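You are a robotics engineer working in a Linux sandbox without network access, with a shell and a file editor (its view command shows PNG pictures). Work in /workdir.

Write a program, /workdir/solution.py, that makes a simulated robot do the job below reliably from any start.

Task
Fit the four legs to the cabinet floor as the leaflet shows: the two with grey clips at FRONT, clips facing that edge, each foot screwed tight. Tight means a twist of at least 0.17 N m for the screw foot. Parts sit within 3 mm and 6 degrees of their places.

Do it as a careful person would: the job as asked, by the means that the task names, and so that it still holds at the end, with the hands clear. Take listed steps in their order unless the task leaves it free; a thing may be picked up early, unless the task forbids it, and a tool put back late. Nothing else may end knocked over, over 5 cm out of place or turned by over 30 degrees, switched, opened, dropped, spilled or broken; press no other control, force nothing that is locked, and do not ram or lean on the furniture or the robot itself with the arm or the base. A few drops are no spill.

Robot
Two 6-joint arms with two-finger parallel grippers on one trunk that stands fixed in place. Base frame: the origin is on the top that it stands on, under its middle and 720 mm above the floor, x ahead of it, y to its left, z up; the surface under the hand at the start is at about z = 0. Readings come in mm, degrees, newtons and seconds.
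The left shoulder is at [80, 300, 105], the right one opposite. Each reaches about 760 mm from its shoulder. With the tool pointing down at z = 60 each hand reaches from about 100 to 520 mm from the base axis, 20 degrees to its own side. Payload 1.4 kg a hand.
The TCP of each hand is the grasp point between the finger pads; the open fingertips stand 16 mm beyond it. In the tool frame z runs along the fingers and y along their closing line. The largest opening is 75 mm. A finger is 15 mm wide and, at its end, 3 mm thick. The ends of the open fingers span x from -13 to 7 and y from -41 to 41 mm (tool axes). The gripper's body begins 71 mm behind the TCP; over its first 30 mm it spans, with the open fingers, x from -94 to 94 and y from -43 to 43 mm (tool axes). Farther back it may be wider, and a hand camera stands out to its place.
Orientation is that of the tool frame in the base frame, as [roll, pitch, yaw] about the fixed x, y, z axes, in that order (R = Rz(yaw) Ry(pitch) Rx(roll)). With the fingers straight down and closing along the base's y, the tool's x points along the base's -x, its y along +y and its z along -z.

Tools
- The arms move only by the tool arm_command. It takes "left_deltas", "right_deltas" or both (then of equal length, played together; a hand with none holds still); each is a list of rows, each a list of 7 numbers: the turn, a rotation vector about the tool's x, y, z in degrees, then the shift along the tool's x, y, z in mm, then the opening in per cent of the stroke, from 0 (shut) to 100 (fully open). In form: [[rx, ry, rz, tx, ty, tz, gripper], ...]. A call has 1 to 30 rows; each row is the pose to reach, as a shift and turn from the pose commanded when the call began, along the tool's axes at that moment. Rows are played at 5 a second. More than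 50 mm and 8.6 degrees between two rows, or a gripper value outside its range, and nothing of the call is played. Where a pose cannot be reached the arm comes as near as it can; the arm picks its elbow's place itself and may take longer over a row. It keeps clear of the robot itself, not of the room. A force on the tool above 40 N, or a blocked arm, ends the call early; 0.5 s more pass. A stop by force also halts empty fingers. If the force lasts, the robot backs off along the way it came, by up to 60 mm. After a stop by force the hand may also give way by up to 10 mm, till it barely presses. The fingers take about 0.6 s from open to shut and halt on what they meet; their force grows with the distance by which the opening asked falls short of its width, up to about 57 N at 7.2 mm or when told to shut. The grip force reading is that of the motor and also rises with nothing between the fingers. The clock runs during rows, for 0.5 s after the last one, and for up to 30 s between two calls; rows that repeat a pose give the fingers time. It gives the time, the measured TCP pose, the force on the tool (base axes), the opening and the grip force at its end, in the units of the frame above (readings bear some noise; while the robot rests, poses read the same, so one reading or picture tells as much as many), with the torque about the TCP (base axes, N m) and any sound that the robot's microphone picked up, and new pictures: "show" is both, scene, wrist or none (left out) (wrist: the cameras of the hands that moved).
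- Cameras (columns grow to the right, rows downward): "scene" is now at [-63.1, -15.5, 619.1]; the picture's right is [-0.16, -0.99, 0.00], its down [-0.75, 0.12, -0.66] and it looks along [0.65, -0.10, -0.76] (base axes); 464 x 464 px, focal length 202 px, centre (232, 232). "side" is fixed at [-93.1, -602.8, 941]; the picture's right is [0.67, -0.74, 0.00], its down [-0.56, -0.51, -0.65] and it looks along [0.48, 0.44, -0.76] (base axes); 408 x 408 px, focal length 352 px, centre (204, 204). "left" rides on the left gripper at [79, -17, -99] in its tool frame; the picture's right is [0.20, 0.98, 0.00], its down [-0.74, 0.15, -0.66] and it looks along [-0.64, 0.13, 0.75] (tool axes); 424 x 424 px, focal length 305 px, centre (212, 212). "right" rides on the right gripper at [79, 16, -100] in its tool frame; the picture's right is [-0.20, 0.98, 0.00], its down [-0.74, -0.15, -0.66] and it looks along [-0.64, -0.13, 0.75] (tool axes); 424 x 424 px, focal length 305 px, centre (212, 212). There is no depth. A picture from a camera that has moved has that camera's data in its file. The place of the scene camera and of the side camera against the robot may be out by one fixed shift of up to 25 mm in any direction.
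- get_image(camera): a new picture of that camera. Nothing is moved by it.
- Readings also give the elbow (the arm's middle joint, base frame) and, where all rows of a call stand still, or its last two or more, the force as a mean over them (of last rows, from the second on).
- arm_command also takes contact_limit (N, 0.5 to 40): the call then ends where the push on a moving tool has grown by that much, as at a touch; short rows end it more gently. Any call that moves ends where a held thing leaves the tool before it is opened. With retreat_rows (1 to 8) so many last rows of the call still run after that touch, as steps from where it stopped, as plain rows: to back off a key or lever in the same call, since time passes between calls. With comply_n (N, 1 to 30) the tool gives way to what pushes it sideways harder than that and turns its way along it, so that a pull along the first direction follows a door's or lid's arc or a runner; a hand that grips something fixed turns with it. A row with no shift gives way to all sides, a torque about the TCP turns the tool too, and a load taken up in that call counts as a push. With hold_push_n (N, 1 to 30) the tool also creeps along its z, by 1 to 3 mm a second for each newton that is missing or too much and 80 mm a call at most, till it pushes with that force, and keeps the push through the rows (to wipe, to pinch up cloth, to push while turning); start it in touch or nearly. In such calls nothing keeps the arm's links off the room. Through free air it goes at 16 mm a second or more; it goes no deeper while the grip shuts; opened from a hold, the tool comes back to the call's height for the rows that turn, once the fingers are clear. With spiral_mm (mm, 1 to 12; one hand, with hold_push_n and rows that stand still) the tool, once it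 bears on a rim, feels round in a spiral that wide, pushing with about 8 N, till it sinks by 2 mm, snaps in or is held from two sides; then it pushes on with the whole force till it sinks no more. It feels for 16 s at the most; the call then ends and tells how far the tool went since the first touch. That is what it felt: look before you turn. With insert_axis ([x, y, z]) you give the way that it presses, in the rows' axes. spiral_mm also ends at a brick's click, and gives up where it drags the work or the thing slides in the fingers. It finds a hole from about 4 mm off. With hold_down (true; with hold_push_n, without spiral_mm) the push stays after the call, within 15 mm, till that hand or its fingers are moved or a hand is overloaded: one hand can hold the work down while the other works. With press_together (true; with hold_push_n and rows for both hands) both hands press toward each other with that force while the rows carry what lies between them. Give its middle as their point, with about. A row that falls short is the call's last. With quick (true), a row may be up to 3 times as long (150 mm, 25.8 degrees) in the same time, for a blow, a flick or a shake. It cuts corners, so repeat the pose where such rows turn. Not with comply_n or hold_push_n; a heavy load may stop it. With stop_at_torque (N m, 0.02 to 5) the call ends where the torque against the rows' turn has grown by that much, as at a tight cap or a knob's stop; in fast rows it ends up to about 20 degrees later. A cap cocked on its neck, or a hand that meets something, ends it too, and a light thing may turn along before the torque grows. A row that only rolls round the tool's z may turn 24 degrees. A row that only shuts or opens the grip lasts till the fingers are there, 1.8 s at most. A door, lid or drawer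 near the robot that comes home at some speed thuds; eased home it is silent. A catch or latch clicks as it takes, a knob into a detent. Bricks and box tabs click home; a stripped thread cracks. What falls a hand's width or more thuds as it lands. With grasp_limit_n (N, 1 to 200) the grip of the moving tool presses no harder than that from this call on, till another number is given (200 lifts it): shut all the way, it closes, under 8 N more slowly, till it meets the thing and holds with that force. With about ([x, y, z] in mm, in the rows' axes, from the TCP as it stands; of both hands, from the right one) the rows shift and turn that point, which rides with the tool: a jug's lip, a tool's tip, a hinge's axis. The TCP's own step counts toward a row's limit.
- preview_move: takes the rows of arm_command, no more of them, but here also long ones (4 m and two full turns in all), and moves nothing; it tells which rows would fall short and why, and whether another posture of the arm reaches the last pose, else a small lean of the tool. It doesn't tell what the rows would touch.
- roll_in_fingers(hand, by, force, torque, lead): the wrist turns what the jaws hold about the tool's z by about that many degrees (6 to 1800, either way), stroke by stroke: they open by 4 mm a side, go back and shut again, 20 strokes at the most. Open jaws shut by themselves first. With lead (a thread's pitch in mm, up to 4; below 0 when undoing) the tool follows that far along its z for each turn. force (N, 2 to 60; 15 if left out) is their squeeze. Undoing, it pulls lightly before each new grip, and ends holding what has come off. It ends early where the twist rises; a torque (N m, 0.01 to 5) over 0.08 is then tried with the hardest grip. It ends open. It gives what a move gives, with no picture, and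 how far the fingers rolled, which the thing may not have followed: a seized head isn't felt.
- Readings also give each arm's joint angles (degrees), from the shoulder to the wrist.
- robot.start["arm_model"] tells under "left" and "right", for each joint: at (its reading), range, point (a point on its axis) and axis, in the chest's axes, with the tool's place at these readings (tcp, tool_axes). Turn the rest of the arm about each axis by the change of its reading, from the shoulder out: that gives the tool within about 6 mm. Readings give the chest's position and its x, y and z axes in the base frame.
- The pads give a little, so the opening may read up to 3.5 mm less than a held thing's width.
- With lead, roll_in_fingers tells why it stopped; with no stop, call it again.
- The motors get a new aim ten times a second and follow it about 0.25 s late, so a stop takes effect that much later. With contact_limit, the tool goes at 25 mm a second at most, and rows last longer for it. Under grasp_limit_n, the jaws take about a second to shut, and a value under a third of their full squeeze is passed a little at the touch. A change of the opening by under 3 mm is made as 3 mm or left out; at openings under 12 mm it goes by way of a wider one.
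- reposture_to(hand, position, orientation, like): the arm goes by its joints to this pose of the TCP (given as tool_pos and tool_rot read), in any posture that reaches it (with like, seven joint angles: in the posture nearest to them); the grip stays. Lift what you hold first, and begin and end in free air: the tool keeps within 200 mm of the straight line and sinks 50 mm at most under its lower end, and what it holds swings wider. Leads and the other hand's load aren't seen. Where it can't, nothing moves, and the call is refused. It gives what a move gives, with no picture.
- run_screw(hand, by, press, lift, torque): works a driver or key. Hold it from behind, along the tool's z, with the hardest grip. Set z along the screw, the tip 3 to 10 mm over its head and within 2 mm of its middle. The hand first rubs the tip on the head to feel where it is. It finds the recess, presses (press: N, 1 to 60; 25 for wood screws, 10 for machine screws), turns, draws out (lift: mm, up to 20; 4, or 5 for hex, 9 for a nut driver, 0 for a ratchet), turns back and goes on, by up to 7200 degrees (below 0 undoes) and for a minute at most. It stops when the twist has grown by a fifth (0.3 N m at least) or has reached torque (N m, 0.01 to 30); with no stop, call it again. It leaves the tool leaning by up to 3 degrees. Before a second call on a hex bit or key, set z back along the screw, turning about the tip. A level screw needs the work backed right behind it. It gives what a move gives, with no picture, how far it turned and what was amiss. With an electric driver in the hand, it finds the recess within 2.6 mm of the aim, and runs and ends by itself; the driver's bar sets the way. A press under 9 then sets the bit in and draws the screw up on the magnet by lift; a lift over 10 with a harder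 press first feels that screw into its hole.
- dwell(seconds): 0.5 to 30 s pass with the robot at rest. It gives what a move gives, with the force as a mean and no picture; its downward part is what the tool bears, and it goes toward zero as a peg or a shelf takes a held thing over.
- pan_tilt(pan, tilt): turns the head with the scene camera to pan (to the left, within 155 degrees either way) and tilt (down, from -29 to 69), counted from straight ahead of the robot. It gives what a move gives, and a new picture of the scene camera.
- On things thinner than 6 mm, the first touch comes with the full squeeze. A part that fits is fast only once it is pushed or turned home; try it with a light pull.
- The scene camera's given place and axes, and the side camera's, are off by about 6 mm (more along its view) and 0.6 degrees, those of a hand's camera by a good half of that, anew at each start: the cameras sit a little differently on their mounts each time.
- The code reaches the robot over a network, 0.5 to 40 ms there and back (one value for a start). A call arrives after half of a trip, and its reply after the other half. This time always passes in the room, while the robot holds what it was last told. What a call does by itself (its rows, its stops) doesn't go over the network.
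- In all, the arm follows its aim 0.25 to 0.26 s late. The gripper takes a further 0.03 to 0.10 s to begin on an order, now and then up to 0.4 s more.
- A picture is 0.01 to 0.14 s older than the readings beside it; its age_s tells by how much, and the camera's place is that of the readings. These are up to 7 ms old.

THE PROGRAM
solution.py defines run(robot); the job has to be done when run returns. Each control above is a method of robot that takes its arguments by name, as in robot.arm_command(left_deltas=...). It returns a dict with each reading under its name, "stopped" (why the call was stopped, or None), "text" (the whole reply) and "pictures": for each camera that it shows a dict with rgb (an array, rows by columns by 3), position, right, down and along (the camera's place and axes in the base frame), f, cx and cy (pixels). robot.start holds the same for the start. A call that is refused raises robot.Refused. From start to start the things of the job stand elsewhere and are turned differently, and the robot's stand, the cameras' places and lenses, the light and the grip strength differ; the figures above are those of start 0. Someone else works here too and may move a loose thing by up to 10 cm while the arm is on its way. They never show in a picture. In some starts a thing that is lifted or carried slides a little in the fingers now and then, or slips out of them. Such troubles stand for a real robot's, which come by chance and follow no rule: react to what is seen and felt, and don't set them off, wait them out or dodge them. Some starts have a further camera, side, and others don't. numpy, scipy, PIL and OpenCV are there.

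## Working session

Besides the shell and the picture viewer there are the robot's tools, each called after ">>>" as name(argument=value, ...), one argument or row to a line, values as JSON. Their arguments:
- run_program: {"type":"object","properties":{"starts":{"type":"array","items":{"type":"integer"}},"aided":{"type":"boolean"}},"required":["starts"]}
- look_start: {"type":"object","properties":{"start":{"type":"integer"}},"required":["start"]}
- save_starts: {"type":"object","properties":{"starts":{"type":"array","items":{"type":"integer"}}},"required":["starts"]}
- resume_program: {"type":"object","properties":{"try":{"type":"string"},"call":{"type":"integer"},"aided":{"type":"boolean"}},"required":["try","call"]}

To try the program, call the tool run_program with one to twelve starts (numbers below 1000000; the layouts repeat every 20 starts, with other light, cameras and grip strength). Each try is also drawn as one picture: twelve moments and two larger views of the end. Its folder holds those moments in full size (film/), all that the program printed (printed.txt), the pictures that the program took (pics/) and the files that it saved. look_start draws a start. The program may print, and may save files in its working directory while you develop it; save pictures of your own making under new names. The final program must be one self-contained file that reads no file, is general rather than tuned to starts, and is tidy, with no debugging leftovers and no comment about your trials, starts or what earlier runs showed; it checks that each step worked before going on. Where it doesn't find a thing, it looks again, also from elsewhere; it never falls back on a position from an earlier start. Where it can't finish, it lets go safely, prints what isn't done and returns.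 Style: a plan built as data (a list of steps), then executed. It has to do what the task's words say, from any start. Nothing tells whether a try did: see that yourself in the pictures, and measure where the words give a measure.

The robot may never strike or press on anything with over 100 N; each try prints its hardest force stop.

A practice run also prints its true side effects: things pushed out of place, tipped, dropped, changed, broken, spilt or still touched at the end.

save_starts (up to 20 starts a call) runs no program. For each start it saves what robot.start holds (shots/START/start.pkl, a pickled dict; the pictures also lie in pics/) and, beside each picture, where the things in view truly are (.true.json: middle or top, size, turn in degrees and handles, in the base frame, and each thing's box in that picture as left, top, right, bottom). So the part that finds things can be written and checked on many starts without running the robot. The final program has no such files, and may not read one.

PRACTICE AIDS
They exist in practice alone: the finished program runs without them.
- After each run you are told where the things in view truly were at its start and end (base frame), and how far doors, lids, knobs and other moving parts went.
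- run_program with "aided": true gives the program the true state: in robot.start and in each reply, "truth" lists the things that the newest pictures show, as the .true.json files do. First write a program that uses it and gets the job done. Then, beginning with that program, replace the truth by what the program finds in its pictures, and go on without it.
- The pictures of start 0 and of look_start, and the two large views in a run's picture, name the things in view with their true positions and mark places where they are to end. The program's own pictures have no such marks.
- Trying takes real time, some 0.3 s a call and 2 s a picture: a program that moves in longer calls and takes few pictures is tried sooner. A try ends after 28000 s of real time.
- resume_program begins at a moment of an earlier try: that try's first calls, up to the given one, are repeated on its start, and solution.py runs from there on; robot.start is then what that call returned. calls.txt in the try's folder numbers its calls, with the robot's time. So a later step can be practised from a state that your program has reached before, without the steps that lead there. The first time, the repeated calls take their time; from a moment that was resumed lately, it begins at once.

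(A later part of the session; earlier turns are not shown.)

>>> run_program(
  starts=[100,101,102,103,104,105,106,107,108,109],
  aided=false,
)

```text
start 100: the program ran to its end; ended at 1082 s after 531 calls; force stops 0; side effects: none; picture: runs/022_start100/film.png
truly, at the start (base frame, mm): plinth clip leg middle [345.0, 108.0, 57.0], turned -90.0 degrees; plinth clip leg middle [265.0, -257.0, 57.0], turned -90.0 degrees; plain leg middle [425.0, 108.0, 57.0], turned -90.0 degrees; plain leg middle [385.0, -257.0, 57.0], turned -90.0 degrees; screw foot middle [420.0, 186.0, 33.0], turned -90.0 degrees; screw foot middle [400.0, -330.0, 33.0], turned -90.0 degrees; screw foot middle [389.0, 255.0, 33.0], turned -90.0 degrees; screw foot middle [260.0, -330.0, 33.0], turned -90.0 degrees; leg leaflet middle [589.0, -454.0, 133.0], turned -87.0 degrees; cabinet floor panel middle [325.0, -75.0, 32.0], turned -90.0 degrees; leg kit board middle [325.0, -40.0, 13.0], turned -90.0 degrees; vice jaw middle [414.0, 640.0, 93.0], slid to -2.0 (shut -2.0, open 55.0); worktop end piece middle [720.0, 450.0, 194.0], turned 0.0 degrees; vice handle middle [293.0, 640.0, 57.0], turned to 0.0 degrees (shut 0.0, open 4900.0); orange t-shirt middle [77.0, -597.0, 44.0], its own corners (two of the hem, then the upper outer ends) [[-17.0, -605.0, 3.0], [87.0, -579.0, 2.0], [-4.0, -726.0, 12.0], [8.0, -538.0, 1.0]], the middle of its top edge [187.0, -629.0, 5.0], 12% lying open
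truly, at the end (base frame, mm): plinth clip leg middle [246.0, 16.0, 78.0], turned -91.0 degrees; plinth clip leg middle [245.0, -164.0, 78.0], turned -91.0 degrees; plain leg middle [401.0, 15.0, 78.0], turned -92.0 degrees; plain leg middle [400.0, -165.0, 78.0], turned -92.0 degrees; screw foot middle [401.0, 15.0, 124.0], turned 169.0 degrees; screw foot middle [400.0, -165.0, 124.0], turned -63.0 degrees; screw foot middle [251.0, 16.0, 124.0], turned -131.0 degrees; screw foot middle [250.0, -164.0, 124.0], turned -32.0 degrees; cabinet floor panel middle [325.0, -75.0, 32.0], turned -90.0 degrees; leg kit board middle [325.0, -40.0, 13.0], turned -90.0 degrees; vice handle middle [293.0, 640.0, 57.0], turned to 0.0 degrees (shut 0.0, open 4900.0); leg leaflet middle [589.0, -454.0, 133.0], turned -87.0 degrees; orange t-shirt middle [77.0, -597.0, 44.0], its own corners (two of the hem, then the upper outer ends) [[-17.0, -605.0, 3.0], [87.0, -579.0, 2.0], [-4.0, -726.0, 12.0], [8.0, -538.0, 1.0]], the middle of its top edge [187.0, -629.0, 5.0], 12% lying open; vice jaw middle [414.0, 640.0, 93.0], slid to -2.0 (shut -2.0, open 55.0)
truly, parts that move: vice jaw slides from -2 (shut) to 55 (open) mm: -2 at the start, -2 to -2 on the way, -2 at the end; vice handle turns from 0 (shut) to 4900 (open) degrees: 0 at the start, 0 to 0 on the way, 0 at the end
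All four legs are fitted and their feet are tight.

start 101: the program ran to its end; ended at 1081 s after 540 calls; force stops 0; side effects: none; picture: runs/022_start101/film.png
truly, at the start (base frame, mm): plinth clip leg middle [345.0, 58.0, 57.0], turned -90.0 degrees; plinth clip leg middle [265.0, -307.0, 57.0], turned -90.0 degrees; plain leg middle [425.0, 58.0, 57.0], turned -90.0 degrees; plain leg middle [385.0, -307.0, 57.0], turned -90.0 degrees; screw foot middle [420.0, 136.0, 33.0], turned -90.0 degrees; screw foot middle [400.0, -380.0, 33.0], turned -90.0 degrees; screw foot middle [389.0, 205.0, 33.0], turned -90.0 degrees; screw foot middle [260.0, -380.0, 33.0], turned -90.0 degrees; cabinet floor panel middle [325.0, -125.0, 32.0], turned -90.0 degrees; leg kit board middle [325.0, -90.0, 13.0], turned -90.0 degrees; leg leaflet middle [574.0, -504.0, 133.0], turned -90.0 degrees; vice jaw middle [414.0, 590.0, 93.0], slid to -2.0 (shut -2.0, open 55.0); vice handle middle [293.0, 590.0, 57.0], turned to 0.0 degrees (shut 0.0, open 4900.0); worktop end piece middle [720.0, 400.0, 194.0], turned 0.0 degrees
truly, at the end (base frame, mm): plinth clip leg middle [246.0, -34.0, 78.0], turned -92.0 degrees; plinth clip leg middle [245.0, -214.0, 78.0], turned -92.0 degrees; plain leg middle [401.0, -35.0, 78.0], turned -91.0 degrees; plain leg middle [399.0, -216.0, 78.0], turned -90.0 degrees; screw foot middle [401.0, -35.0, 124.0], turned -112.0 degrees; screw foot middle [399.0, -216.0, 124.0], turned -70.0 degrees; screw foot middle [251.0, -34.0, 124.0], turned -142.0 degrees; screw foot middle [249.0, -214.0, 124.0], turned -82.0 degrees; cabinet floor panel middle [325.0, -125.0, 32.0], turned -90.0 degrees; vice handle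 middle [293.0, 590.0, 57.0], turned to 0.0 degrees (shut 0.0, open 4900.0); leg kit board middle [325.0, -90.0, 13.0], turned -90.0 degrees; vice jaw middle [414.0, 590.0, 93.0], slid to -2.0 (shut -2.0, open 55.0); leg leaflet middle [574.0, -504.0, 133.0], turned -90.0 degrees; orange t-shirt middle [77.0, -647.0, 44.0], its own corners (two of the hem, then the upper outer ends) [[-17.0, -655.0, 3.0], [87.0, -629.0, 2.0], [-4.0, -776.0, 12.0], [8.0, -588.0, 1.0]], the middle of its top edge [187.0, -679.0, 5.0], 12% lying open
truly, parts that move: vice jaw slides from -2 (shut) to 55 (open) mm: -2 at the start, -2 to -2 on the way, -2 at the end; vice handle turns from 0 (shut) to 4900 (open) degrees: 0 at the start, 0 to 0 on the way, 0 at the end
All four legs are fitted and their feet are tight.

start 102: the program ran to its end; ended at 1087 s after 538 calls; force stops 0; side effects: none; picture: runs/022_start102/film.png
truly, at the start (base frame, mm): plinth clip leg middle [345.0, 108.0, 57.0], turned -90.0 degrees; plinth clip leg middle [265.0, -257.0, 57.0], turned -90.0 degrees; plain leg middle [425.0, 108.0, 57.0], turned -90.0 degrees; plain leg middle [385.0, -257.0, 57.0], turned -90.0 degrees; screw foot middle [420.0, 186.0, 33.0], turned -90.0 degrees; screw foot middle [400.0, -330.0, 33.0], turned -90.0 degrees; screw foot middle [389.0, 255.0, 33.0], turned -90.0 degrees; screw foot middle [260.0, -330.0, 33.0], turned -90.0 degrees; leg leaflet middle [586.0, -453.0, 133.0], turned -89.0 degrees; cabinet floor panel middle [325.0, -75.0, 32.0], turned -90.0 degrees; leg kit board middle [325.0, -40.0, 13.0], turned -90.0 degrees; worktop end piece middle [720.0, 450.0, 194.0], turned 0.0 degrees; fuse box case middle [505.0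, -195.0, -229.0], turned -90.0 degrees; fuse box kit board middle [463.0, -195.0, -257.0], turned -90.0 degrees; fuse box cover middle [505.0, 88.0, -240.0], turned -90.0 degrees; orange t-shirt middle [77.0, -597.0, 44.0], its own corners (two of the hem, then the upper outer ends) [[-17.0, -605.0, 3.0], [87.0, -579.0, 2.0], [-4.0, -726.0, 12.0], [8.0, -538.0, 1.0]], the middle of its top edge [187.0, -629.0, 5.0], 12% lying open
truly, at the end (base frame, mm): plinth clip leg middle [246.0, 16.0, 78.0], turned -91.0 degrees; plinth clip leg middle [245.0, -164.0, 78.0], turned -91.0 degrees; plain leg middle [400.0, 15.0, 78.0], turned -91.0 degrees; plain leg middle [399.0, -165.0, 78.0], turned -92.0 degrees; screw foot middle [400.0, 15.0, 124.0], turned 170.0 degrees; screw foot middle [399.0, -165.0, 124.0], turned -61.0 degrees; screw foot middle [250.0, 15.0, 124.0], turned -151.0 degrees; screw foot middle [249.0, -165.0, 124.0], turned -20.0 degrees; cabinet floor panel middle [325.0, -75.0, 32.0], turned -90.0 degrees; vice handle middle [293.0, 640.0, 57.0], turned to 0.0 degrees (shut 0.0, open 4900.0); leg kit board middle [325.0, -40.0, 13.0], turned -90.0 degrees; leg leaflet middle [586.0, -453.0, 133.0], turned -89.0 degrees; vice jaw middle [414.0, 640.0, 93.0], slid to -2.0 (shut -2.0, open 55.0); orange t-shirt middle [77.0, -597.0, 44.0], its own corners (two of the hem, then the upper outer ends) [[-17.0, -605.0, 3.0], [87.0, -579.0, 2.0], [-4.0, -726.0, 12.0], [8.0, -538.0, 1.0]], the middle of its top edge [187.0, -629.0, 5.0], 12% lying open
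truly, parts that move: vice handle turns from 0 (shut) to 4900 (open) degrees: 0 at the start, 0 to 0 on the way, 0 at the end; vice jaw slides from -2 (shut) to 55 (open) mm: -2 at the start, -2 to -2 on the way, -2 at the end
All four legs are fitted and their feet are tight.

start 103: the program ran to its end; ended at 1114 s after 545 calls; force stops 0; side effects: none; picture: runs/022_start103/film.png
truly, at the start (base frame, mm): plinth clip leg middle [345.0, 108.0, 57.0], turned -90.0 degrees; plinth clip leg middle [265.0, -257.0, 57.0], turned -90.0 degrees; plain leg middle [425.0, 108.0, 57.0], turned -90.0 degrees; plain leg middle [385.0, -257.0, 57.0], turned -90.0 degrees; screw foot middle [420.0, 186.0, 33.0], turned -90.0 degrees; screw foot middle [400.0, -330.0, 33.0], turned -90.0 degrees; screw foot middle [389.0, 255.0, 33.0], turned -90.0 degrees; screw foot middle [260.0, -330.0, 33.0], turned -90.0 degrees; leg leaflet middle [599.0, -436.0, 133.0], turned -93.0 degrees; cabinet floor panel middle [325.0, -75.0, 32.0], turned -90.0 degrees; leg kit board middle [325.0, -40.0, 13.0], turned -90.0 degrees; vice jaw middle [414.0, 640.0, 93.0], slid to -2.0 (shut -2.0, open 55.0); worktop end piece middle [720.0, 450.0, 194.0], turned 0.0 degrees; vice handle middle [293.0, 640.0, 57.0], turned to 0.0 degrees (shut 0.0, open 4900.0); orange t-shirt middle [77.0, -597.0, 44.0], its own corners (two of the hem, then the upper outer ends) [[-17.0, -605.0, 3.0], [87.0, -579.0, 2.0], [-4.0, -726.0, 12.0], [8.0, -538.0, 1.0]], the middle of its top edge [187.0, -629.0, 5.0], 12% lying open
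truly, at the end (base frame, mm): plinth clip leg middle [246.0, 16.0, 78.0], turned -91.0 degrees; plinth clip leg middle [245.0, -164.0, 78.0], turned -92.0 degrees; plain leg middle [401.0, 14.0, 78.0], turned -92.0 degrees; plain leg middle [399.0, -166.0, 78.0], turned -91.0 degrees; screw foot middle [401.0, 14.0, 124.0], turned 170.0 degrees; screw foot middle [399.0, -166.0, 124.0], turned -60.0 degrees; screw foot middle [251.0, 15.0, 124.0], turned -141.0 degrees; screw foot middle [249.0, -165.0, 124.0], turned -82.0 degrees; cabinet floor panel middle [325.0, -75.0, 32.0], turned -90.0 degrees; leg kit board middle [325.0, -40.0, 13.0], turned -90.0 degrees; vice handle middle [293.0, 640.0, 57.0], turned to 0.0 degrees (shut 0.0, open 4900.0); leg leaflet middle [599.0, -436.0, 133.0], turned -93.0 degrees; vice jaw middle [414.0, 640.0, 93.0], slid to -2.0 (shut -2.0, open 55.0); orange t-shirt middle [77.0, -597.0, 44.0], its own corners (two of the hem, then the upper outer ends) [[-17.0, -605.0, 3.0], [87.0, -579.0, 2.0], [-4.0, -726.0, 12.0], [8.0, -538.0, 1.0]], the middle of its top edge [187.0, -629.0, 5.0], 12% lying open
truly, parts that move: vice jaw slides from -2 (shut) to 55 (open) mm: -2 at the start, -2 to -2 on the way, -2 at the end; vice handle turns from 0 (shut) to 4900 (open) degrees: 0 at the start, 0 to 0 on the way, 0 at the end
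All four legs are fitted and their feet are tight.

start 104: the program ran to its end; ended at 1102 s after 556 calls; force stops 0; side effects: none; picture: runs/022_start104/film.png
truly, at the start (base frame, mm): plinth clip leg middle [345.0, 108.0, 57.0], turned -90.0 degrees; plinth clip leg middle [265.0, -257.0, 57.0], turned -90.0 degrees; plain leg middle [425.0, 108.0, 57.0], turned -90.0 degrees; plain leg middle [385.0, -257.0, 57.0], turned -90.0 degrees; screw foot middle [420.0, 186.0, 33.0], turned -90.0 degrees; screw foot middle [400.0, -330.0, 33.0], turned -90.0 degrees; screw foot middle [389.0, 255.0, 33.0], turned -90.0 degrees; screw foot middle [260.0, -330.0, 33.0], turned -90.0 degrees; leg leaflet middle [587.0, -455.0, 133.0], turned -93.0 degrees; cabinet floor panel middle [325.0, -75.0, 32.0], turned -90.0 degrees; leg kit board middle [325.0, -40.0, 13.0], turned -90.0 degrees; vice jaw middle [414.0, 640.0, 93.0], slid to -2.0 (shut -2.0, open 55.0); worktop end piece middle [720.0, 450.0, 194.0], turned 0.0 degrees; vice handle middle [293.0, 640.0, 57.0], turned to 0.0 degrees (shut 0.0, open 4900.0); orange t-shirt middle [77.0, -597.0, 44.0], its own corners (two of the hem, then the upper outer ends) [[-17.0, -605.0, 3.0], [87.0, -579.0, 2.0], [-4.0, -726.0, 12.0], [8.0, -538.0, 1.0]], the middle of its top edge [187.0, -629.0, 5.0], 12% lying open
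truly, at the end (base frame, mm): plinth clip leg middle [246.0, 16.0, 78.0], turned -91.0 degrees; plinth clip leg middle [245.0, -164.0, 78.0], turned -91.0 degrees; plain leg middle [400.0, 15.0, 78.0], turned -91.0 degrees; plain leg middle [399.0, -165.0, 78.0], turned -92.0 degrees; screw foot middle [400.0, 15.0, 124.0], turned 169.0 degrees; screw foot middle [399.0, -165.0, 124.0], turned -63.0 degrees; screw foot middle [250.0, 16.0, 124.0], turned -140.0 degrees; screw foot middle [249.0, -164.0, 124.0], turned -81.0 degrees; cabinet floor panel middle [325.0, -75.0, 32.0], turned -90.0 degrees; vice handle middle [293.0, 640.0, 57.0], turned to 0.0 degrees (shut 0.0, open 4900.0); leg kit board middle [325.0, -40.0, 13.0], turned -90.0 degrees; leg leaflet middle [587.0, -455.0, 133.0], turned -93.0 degrees; vice jaw middle [414.0, 640.0, 93.0], slid to -2.0 (shut -2.0, open 55.0); orange t-shirt middle [77.0, -597.0, 44.0], its own corners (two of the hem, then the upper outer ends) [[-17.0, -605.0, 3.0], [87.0, -579.0, 2.0], [-4.0, -726.0, 12.0], [8.0, -538.0, 1.0]], the middle of its top edge [187.0, -629.0, 5.0], 12% lying open
truly, parts that move: vice jaw slides from -2 (shut) to 55 (open) mm: -2 at the start, -2 to -2 on the way, -2 at the end; vice handle turns from 0 (shut) to 4900 (open) degrees: 0 at the start, 0 to 0 on the way, 0 at the end
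All four legs are fitted and their feet are tight.

start 105: the program ran to its end; ended at 1083 s after 536 calls; force stops 0; side effects: none; picture: runs/022_start105/film.png
truly, at the start (base frame, mm): plinth clip leg middle [345.0, 108.0, 57.0], turned -90.0 degrees; plinth clip leg middle [265.0, -257.0, 57.0], turned -90.0 degrees; plain leg middle [425.0, 108.0, 57.0], turned -90.0 degrees; plain leg middle [385.0, -257.0, 57.0], turned -90.0 degrees; screw foot middle [420.0, 186.0, 33.0], turned -90.0 degrees; screw foot middle [400.0, -330.0, 33.0], turned -90.0 degrees; screw foot middle [389.0, 255.0, 33.0], turned -90.0 degrees; screw foot middle [260.0, -330.0, 33.0], turned -90.0 degrees; leg leaflet middle [597.0, -438.0, 133.0], turned -93.0 degrees; cabinet floor panel middle [325.0, -75.0, 32.0], turned -90.0 degrees; leg kit board middle [325.0, -40.0, 13.0], turned -90.0 degrees; vice jaw middle [414.0, 640.0, 93.0], slid to -2.0 (shut -2.0, open 55.0); worktop end piece middle [720.0, 450.0, 194.0], turned 0.0 degrees; vice handle middle [293.0, 640.0, 57.0], turned to 0.0 degrees (shut 0.0, open 4900.0); orange t-shirt middle [77.0, -597.0, 44.0], its own corners (two of the hem, then the upper outer ends) [[-17.0, -605.0, 3.0], [87.0, -579.0, 2.0], [-4.0, -726.0, 12.0], [8.0, -538.0, 1.0]], the middle of its top edge [187.0, -629.0, 5.0], 12% lying open
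truly, at the end (base frame, mm): plinth clip leg middle [246.0, 16.0, 78.0], turned -91.0 degrees; plinth clip leg middle [245.0, -164.0, 78.0], turned -91.0 degrees; plain leg middle [401.0, 15.0, 78.0], turned -92.0 degrees; plain leg middle [399.0, -165.0, 78.0], turned -92.0 degrees; screw foot middle [401.0, 15.0, 124.0], turned 169.0 degrees; screw foot middle [399.0, -165.0, 124.0], turned -62.0 degrees; screw foot middle [251.0, 16.0, 124.0], turned -152.0 degrees; screw foot middle [249.0, -164.0, 124.0], turned -92.0 degrees; cabinet floor panel middle [325.0, -75.0, 32.0], turned -90.0 degrees; vice handle middle [293.0, 640.0, 57.0], turned to 0.0 degrees (shut 0.0, open 4900.0); leg kit board middle [325.0, -40.0, 13.0], turned -90.0 degrees; leg leaflet middle [597.0, -438.0, 133.0], turned -93.0 degrees; vice jaw middle [414.0, 640.0, 93.0], slid to -2.0 (shut -2.0, open 55.0); orange t-shirt middle [77.0, -597.0, 44.0], its own corners (two of the hem, then the upper outer ends) [[-17.0, -605.0, 3.0], [87.0, -579.0, 2.0], [-4.0, -726.0, 12.0], [8.0, -538.0, 1.0]], the middle of its top edge [187.0, -629.0, 5.0], 12% lying open
truly, parts that move: vice jaw slides from -2 (shut) to 55 (open) mm: -2 at the start, -2 to -2 on the way, -2 at the end; vice handle turns from 0 (shut) to 4900 (open) degrees: 0 at the start, 0 to 0 on the way, 0 at the end
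All four legs are fitted and their feet are tight.

start 106: the program ran to its end; ended at 1092 s after 537 calls; force stops 0; side effects: none; picture: runs/022_start106/film.png
truly, at the start (base frame, mm): plinth clip leg middle [345.0, 108.0, 57.0], turned -90.0 degrees; plinth clip leg middle [265.0, -257.0, 57.0], turned -90.0 degrees; plain leg middle [425.0, 108.0, 57.0], turned -90.0 degrees; plain leg middle [385.0, -257.0, 57.0], turned -90.0 degrees; screw foot middle [420.0, 186.0, 33.0], turned -90.0 degrees; screw foot middle [400.0, -330.0, 33.0], turned -90.0 degrees; screw foot middle [389.0, 255.0, 33.0], turned -90.0 degrees; screw foot middle [260.0, -330.0, 33.0], turned -90.0 degrees; leg leaflet middle [594.0, -456.0, 133.0], turned -92.0 degrees; cabinet floor panel middle [325.0, -75.0, 32.0], turned -90.0 degrees; leg kit board middle [325.0, -40.0, 13.0], turned -90.0 degrees; worktop end piece middle [720.0, 450.0, 194.0], turned 0.0 degrees; fuse box case middle [505.0, -195.0, -229.0], turned -90.0 degrees; fuse box kit board middle [463.0, -195.0, -257.0], turned -90.0 degrees; fuse box cover middle [505.0, 88.0, -240.0], turned -90.0 degrees; orange t-shirt middle [77.0, -597.0, 44.0], its own corners (two of the hem, then the upper outer ends) [[-17.0, -605.0, 3.0], [87.0, -579.0, 2.0], [-4.0, -726.0, 12.0], [8.0, -538.0, 1.0]], the middle of its top edge [187.0, -629.0, 5.0], 12% lying open
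truly, at the end (base frame, mm): plinth clip leg middle [246.0, 16.0, 78.0], turned -91.0 degrees; plinth clip leg middle [245.0, -164.0, 78.0], turned -91.0 degrees; plain leg middle [400.0, 15.0, 78.0], turned -91.0 degrees; plain leg middle [400.0, -165.0, 78.0], turned -92.0 degrees; screw foot middle [400.0, 15.0, 124.0], turned 170.0 degrees; screw foot middle [400.0, -165.0, 124.0], turned -61.0 degrees; screw foot middle [250.0, 16.0, 124.0], turned -151.0 degrees; screw foot middle [250.0, -164.0, 124.0], turned -31.0 degrees; cabinet floor panel middle [325.0, -75.0, 32.0], turned -90.0 degrees; vice handle middle [293.0, 640.0, 57.0], turned to 0.0 degrees (shut 0.0, open 4900.0); leg kit board middle [325.0, -40.0, 13.0], turned -90.0 degrees; vice jaw middle [414.0, 640.0, 93.0], slid to -2.0 (shut -2.0, open 55.0); orange t-shirt middle [77.0, -597.0, 44.0], its own corners (two of the hem, then the upper outer ends) [[-17.0, -605.0, 3.0], [87.0, -579.0, 2.0], [-4.0, -726.0, 12.0], [8.0, -538.0, 1.0]], the middle of its top edge [187.0, -629.0, 5.0], 12% lying open; leg leaflet middle [594.0, -456.0, 133.0], turned -92.0 degrees
truly, parts that move: vice handle turns from 0 (shut) to 4900 (open) degrees: 0 at the start, 0 to 0 on the way, 0 at the end; vice jaw slides from -2 (shut) to 55 (open) mm: -2 at the start, -2 to -2 on the way, -2 at the end
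All four legs are fitted and their feet are tight.

start 107: the program ran to its end; ended at 1099 s after 547 calls; force stops 0; side effects: none; picture: runs/022_start107/film.png
truly, at the start (base frame, mm): plinth clip leg middle [345.0, 108.0, 57.0], turned -90.0 degrees; plinth clip leg middle [265.0, -257.0, 57.0], turned -90.0 degrees; plain leg middle [425.0, 108.0, 57.0], turned -90.0 degrees; plain leg middle [385.0, -257.0, 57.0], turned -90.0 degrees; screw foot middle [420.0, 186.0, 33.0], turned -90.0 degrees; screw foot middle [400.0, -330.0, 33.0], turned -90.0 degrees; screw foot middle [389.0, 255.0, 33.0], turned -90.0 degrees; screw foot middle [260.0, -330.0, 33.0], turned -90.0 degrees; leg leaflet middle [596.0, -444.0, 133.0], turned -90.0 degrees; cabinet floor panel middle [325.0, -75.0, 32.0], turned -90.0 degrees; leg kit board middle [325.0, -40.0, 13.0], turned -90.0 degrees; vice jaw middle [414.0, 640.0, 93.0], slid to -2.0 (shut -2.0, open 55.0); worktop end piece middle [720.0, 450.0, 194.0], turned 0.0 degrees; vice handle middle [293.0, 640.0, 57.0], turned to 0.0 degrees (shut 0.0, open 4900.0); orange t-shirt middle [77.0, -597.0, 44.0], its own corners (two of the hem, then the upper outer ends) [[-17.0, -605.0, 3.0], [87.0, -579.0, 2.0], [-4.0, -726.0, 12.0], [8.0, -538.0, 1.0]], the middle of its top edge [187.0, -629.0, 5.0], 12% lying open
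truly, at the end (base frame, mm): plinth clip leg middle [246.0, 16.0, 78.0], turned -91.0 degrees; plinth clip leg middle [245.0, -164.0, 78.0], turned -92.0 degrees; plain leg middle [401.0, 15.0, 78.0], turned -91.0 degrees; plain leg middle [399.0, -165.0, 78.0], turned -92.0 degrees; screw foot middle [401.0, 15.0, 124.0], turned 169.0 degrees; screw foot middle [399.0, -165.0, 124.0], turned -62.0 degrees; screw foot middle [251.0, 16.0, 124.0], turned -151.0 degrees; screw foot middle [249.0, -164.0, 124.0], turned -82.0 degrees; cabinet floor panel middle [325.0, -75.0, 32.0], turned -90.0 degrees; leg kit board middle [325.0, -40.0, 13.0], turned -90.0 degrees; vice handle middle [293.0, 640.0, 57.0], turned to 0.0 degrees (shut 0.0, open 4900.0); leg leaflet middle [596.0, -444.0, 133.0], turned -90.0 degrees; vice jaw middle [414.0, 640.0, 93.0], slid to -2.0 (shut -2.0, open 55.0); orange t-shirt middle [77.0, -597.0, 44.0], its own corners (two of the hem, then the upper outer ends) [[-17.0, -605.0, 3.0], [87.0, -579.0, 2.0], [-4.0, -726.0, 12.0], [8.0, -538.0, 1.0]], the middle of its top edge [187.0, -629.0, 5.0], 12% lying open
truly, parts that move: vice jaw slides from -2 (shut) to 55 (open) mm: -2 at the start, -2 to -2 on the way, -2 at the end; vice handle turns from 0 (shut) to 4900 (open) degrees: 0 at the start, 0 to 0 on the way, 0 at the end
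All four legs are fitted and their feet are tight.

start 108: the program ran to its end; ended at 1107 s after 546 calls; force stops 0; side effects: none; picture: runs/022_start108/film.png
truly, at the start (base frame, mm): plinth clip leg middle [345.0, 108.0, 57.0], turned -90.0 degrees; plinth clip leg middle [265.0, -257.0, 57.0], turned -90.0 degrees; plain leg middle [425.0, 108.0, 57.0], turned -90.0 degrees; plain leg middle [385.0, -257.0, 57.0], turned -90.0 degrees; screw foot middle [420.0, 186.0, 33.0], turned -90.0 degrees; screw foot middle [400.0, -330.0, 33.0], turned -90.0 degrees; screw foot middle [389.0, 255.0, 33.0], turned -90.0 degrees; screw foot middle [260.0, -330.0, 33.0], turned -90.0 degrees; leg leaflet middle [597.0, -451.0, 133.0], turned -87.0 degrees; cabinet floor panel middle [325.0, -75.0, 32.0], turned -90.0 degrees; leg kit board middle [325.0, -40.0, 13.0], turned -90.0 degrees; vice jaw middle [414.0, 640.0, 93.0], slid to -2.0 (shut -2.0, open 55.0); worktop end piece middle [720.0, 450.0, 194.0], turned 0.0 degrees; vice handle middle [293.0, 640.0, 57.0], turned to 0.0 degrees (shut 0.0, open 4900.0); orange t-shirt middle [77.0, -597.0, 44.0], its own corners (two of the hem, then the upper outer ends) [[-17.0, -605.0, 3.0], [87.0, -579.0, 2.0], [-4.0, -726.0, 12.0], [8.0, -538.0, 1.0]], the middle of its top edge [187.0, -629.0, 5.0], 12% lying open
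truly, at the end (base frame, mm): plinth clip leg middle [246.0, 16.0, 78.0], turned -91.0 degrees; plinth clip leg middle [245.0, -164.0, 78.0], turned -91.0 degrees; plain leg middle [400.0, 15.0, 78.0], turned -91.0 degrees; plain leg middle [399.0, -165.0, 78.0], turned -92.0 degrees; screw foot middle [400.0, 15.0, 124.0], turned 170.0 degrees; screw foot middle [399.0, -165.0, 124.0], turned -62.0 degrees; screw foot middle [250.0, 16.0, 124.0], turned -142.0 degrees; screw foot middle [249.0, -164.0, 124.0], turned -82.0 degrees; cabinet floor panel middle [325.0, -75.0, 32.0], turned -90.0 degrees; leg kit board middle [325.0, -40.0, 13.0], turned -90.0 degrees; vice handle middle [293.0, 640.0, 57.0], turned to 0.0 degrees (shut 0.0, open 4900.0); leg leaflet middle [597.0, -451.0, 133.0], turned -87.0 degrees; vice jaw middle [414.0, 640.0, 93.0], slid to -2.0 (shut -2.0, open 55.0); orange t-shirt middle [77.0, -597.0, 44.0], its own corners (two of the hem, then the upper outer ends) [[-17.0, -605.0, 3.0], [87.0, -579.0, 2.0], [-4.0, -726.0, 12.0], [8.0, -538.0, 1.0]], the middle of its top edge [187.0, -629.0, 5.0], 12% lying open
truly, parts that move: vice jaw slides from -2 (shut) to 55 (open) mm: -2 at the start, -2 to -2 on the way, -2 at the end; vice handle turns from 0 (shut) to 4900 (open) degrees: 0 at the start, 0 to 0 on the way, 0 at the end
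All four legs are fitted and their feet are tight.

start 109: the program ran to its end; ended at 1095 s after 539 calls; force stops 0; side effects: none; picture: runs/022_start109/film.png
truly, at the start (base frame, mm): plinth clip leg middle [345.0, 108.0, 57.0], turned -90.0 degrees; plinth clip leg middle [265.0, -257.0, 57.0], turned -90.0 degrees; plain leg middle [425.0, 108.0, 57.0], turned -90.0 degrees; plain leg middle [385.0, -257.0, 57.0], turned -90.0 degrees; screw foot middle [420.0, 186.0, 33.0], turned -90.0 degrees; screw foot middle [400.0, -330.0, 33.0], turned -90.0 degrees; screw foot middle [389.0, 255.0, 33.0], turned -90.0 degrees; screw foot middle [260.0, -330.0, 33.0], turned -90.0 degrees; leg leaflet middle [593.0, -454.0, 133.0], turned -89.0 degrees; cabinet floor panel middle [325.0, -75.0, 32.0], turned -90.0 degrees; leg kit board middle [325.0, -40.0, 13.0], turned -90.0 degrees; vice jaw middle [414.0, 640.0, 93.0], slid to -2.0 (shut -2.0, open 55.0); worktop end piece middle [720.0, 450.0, 194.0], turned 0.0 degrees; vice handle middle [293.0, 640.0, 57.0], turned to 0.0 degrees (shut 0.0, open 4900.0); orange t-shirt middle [77.0, -597.0, 44.0], its own corners (two of the hem, then the upper outer ends) [[-17.0, -605.0, 3.0], [87.0, -579.0, 2.0], [-4.0, -726.0, 12.0], [8.0, -538.0, 1.0]], the middle of its top edge [187.0, -629.0, 5.0], 12% lying open
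truly, at the end (base frame, mm): plinth clip leg middle [246.0, 16.0, 78.0], turned -91.0 degrees; plinth clip leg middle [245.0, -164.0, 78.0], turned -92.0 degrees; plain leg middle [401.0, 15.0, 78.0], turned -92.0 degrees; plain leg middle [399.0, -166.0, 78.0], turned -92.0 degrees; screw foot middle [401.0, 15.0, 124.0], turned 169.0 degrees; screw foot middle [399.0, -166.0, 124.0], turned -61.0 degrees; screw foot middle [251.0, 16.0, 124.0], turned -141.0 degrees; screw foot middle [249.0, -164.0, 124.0], turned -82.0 degrees; cabinet floor panel middle [325.0, -75.0, 32.0], turned -90.0 degrees; leg kit board middle [325.0, -40.0, 13.0], turned -90.0 degrees; vice handle middle [293.0, 640.0, 57.0], turned to 0.0 degrees (shut 0.0, open 4900.0); leg leaflet middle [593.0, -454.0, 133.0], turned -89.0 degrees; vice jaw middle [414.0, 640.0, 93.0], slid to -2.0 (shut -2.0, open 55.0); orange t-shirt middle [77.0, -597.0, 44.0], its own corners (two of the hem, then the upper outer ends) [[-17.0, -605.0, 3.0], [87.0, -579.0, 2.0], [-4.0, -726.0, 12.0], [8.0, -538.0, 1.0]], the middle of its top edge [187.0, -629.0, 5.0], 12% lying open
truly, parts that move: vice jaw slides from -2 (shut) to 55 (open) mm: -2 at the start, -2 to -2 on the way, -2 at the end; vice handle turns from 0 (shut) to 4900 (open) degrees: 0 at the start, 0 to 0 on the way, 0 at the end
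All four legs are fitted and their feet are tight.
```

```bash
cd /workdir && for d in runs/022_start*; do echo "== $d: $(wc -l < $d/printed.txt) lines"; cat $d/printed.txt; done; ls runs/022_start100; head -5 runs/022_start100/calls.txt; grep -l -i -E "thud|slip|left the tool|crack" runs/022_start*/calls.txt; echo; for d in runs/020_start*; do echo "== $d"; grep -h MISHAP $d/log.txt | cut -c1-150; done
```

```text
== runs/022_start100: 1 lines
All four legs are fitted and their feet are tight.
== runs/022_start101: 1 lines
All four legs are fitted and their feet are tight.
== runs/022_start102: 1 lines
All four legs are fitted and their feet are tight.
== runs/022_start103: 1 lines
All four legs are fitted and their feet are tight.
== runs/022_start104: 1 lines
All four legs are fitted and their feet are tight.
== runs/022_start105: 1 lines
All four legs are fitted and their feet are tight.
== runs/022_start106: 1 lines
All four legs are fitted and their feet are tight.
== runs/022_start107: 1 lines
All four legs are fitted and their feet are tight.
== runs/022_start108: 1 lines
All four legs are fitted and their feet are tight.
== runs/022_start109: 1 lines
All four legs are fitted and their feet are tight.
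calls.txt
film
film.png
pics
printed.txt
solution.py
1 1.2 s pan_tilt
2 5.2 s arm_command
3 7.7 s arm_command
4 10.0 s arm_command
5 13.2 s arm_command

== runs/020_start20
== runs/020_start21
== runs/020_start22
MISHAP insert the foot slipped out of the left hand
MISHAP fit the foot slipped out of the left hand
== runs/020_start23
== runs/020_start24
MISHAP insert the foot slipped out of the left hand
MISHAP fit the foot slipped out of the left hand
MISHAP search the foot is nowhere to be seen
MISHAP fit the foot is nowhere to be seen
MISHAP search the foot is nowhere to be seen
MISHAP fit the foot is nowhere to be seen
MISHAP search the foot is nowhere to be seen
MISHAP fit the foot is nowhere to be seen
MISHAP search the foot is nowhere to be seen
MISHAP fit the foot is nowhere to be seen
MISHAP search the foot is nowhere to be seen
MISHAP fit the foot is nowhere to be seen
MISHAP search the foot is nowhere to be seen
MISHAP fit the foot is nowhere to be seen
MISHAP search the foot is nowhere to be seen
MISHAP fit the foot is nowhere to be seen
== runs/020_start25
== runs/020_start26
MISHAP insert the plain leg slipped out of the right hand
MISHAP fit the plain leg slipped out of the right hand
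MISHAP check_panel the plain leg slipped out of the right hand
MISHAP insert the plain leg slipped out of the right hand
MISHAP fit the plain leg slipped out of the right hand
== runs/020_start27
== runs/020_start28
MISHAP insert the plain leg slipped out of the right hand
MISHAP fit the plain leg slipped out of the right hand
MISHAP insert the foot slipped out of the left hand
MISHAP fit the foot slipped out of the left hand
== runs/020_start29
```

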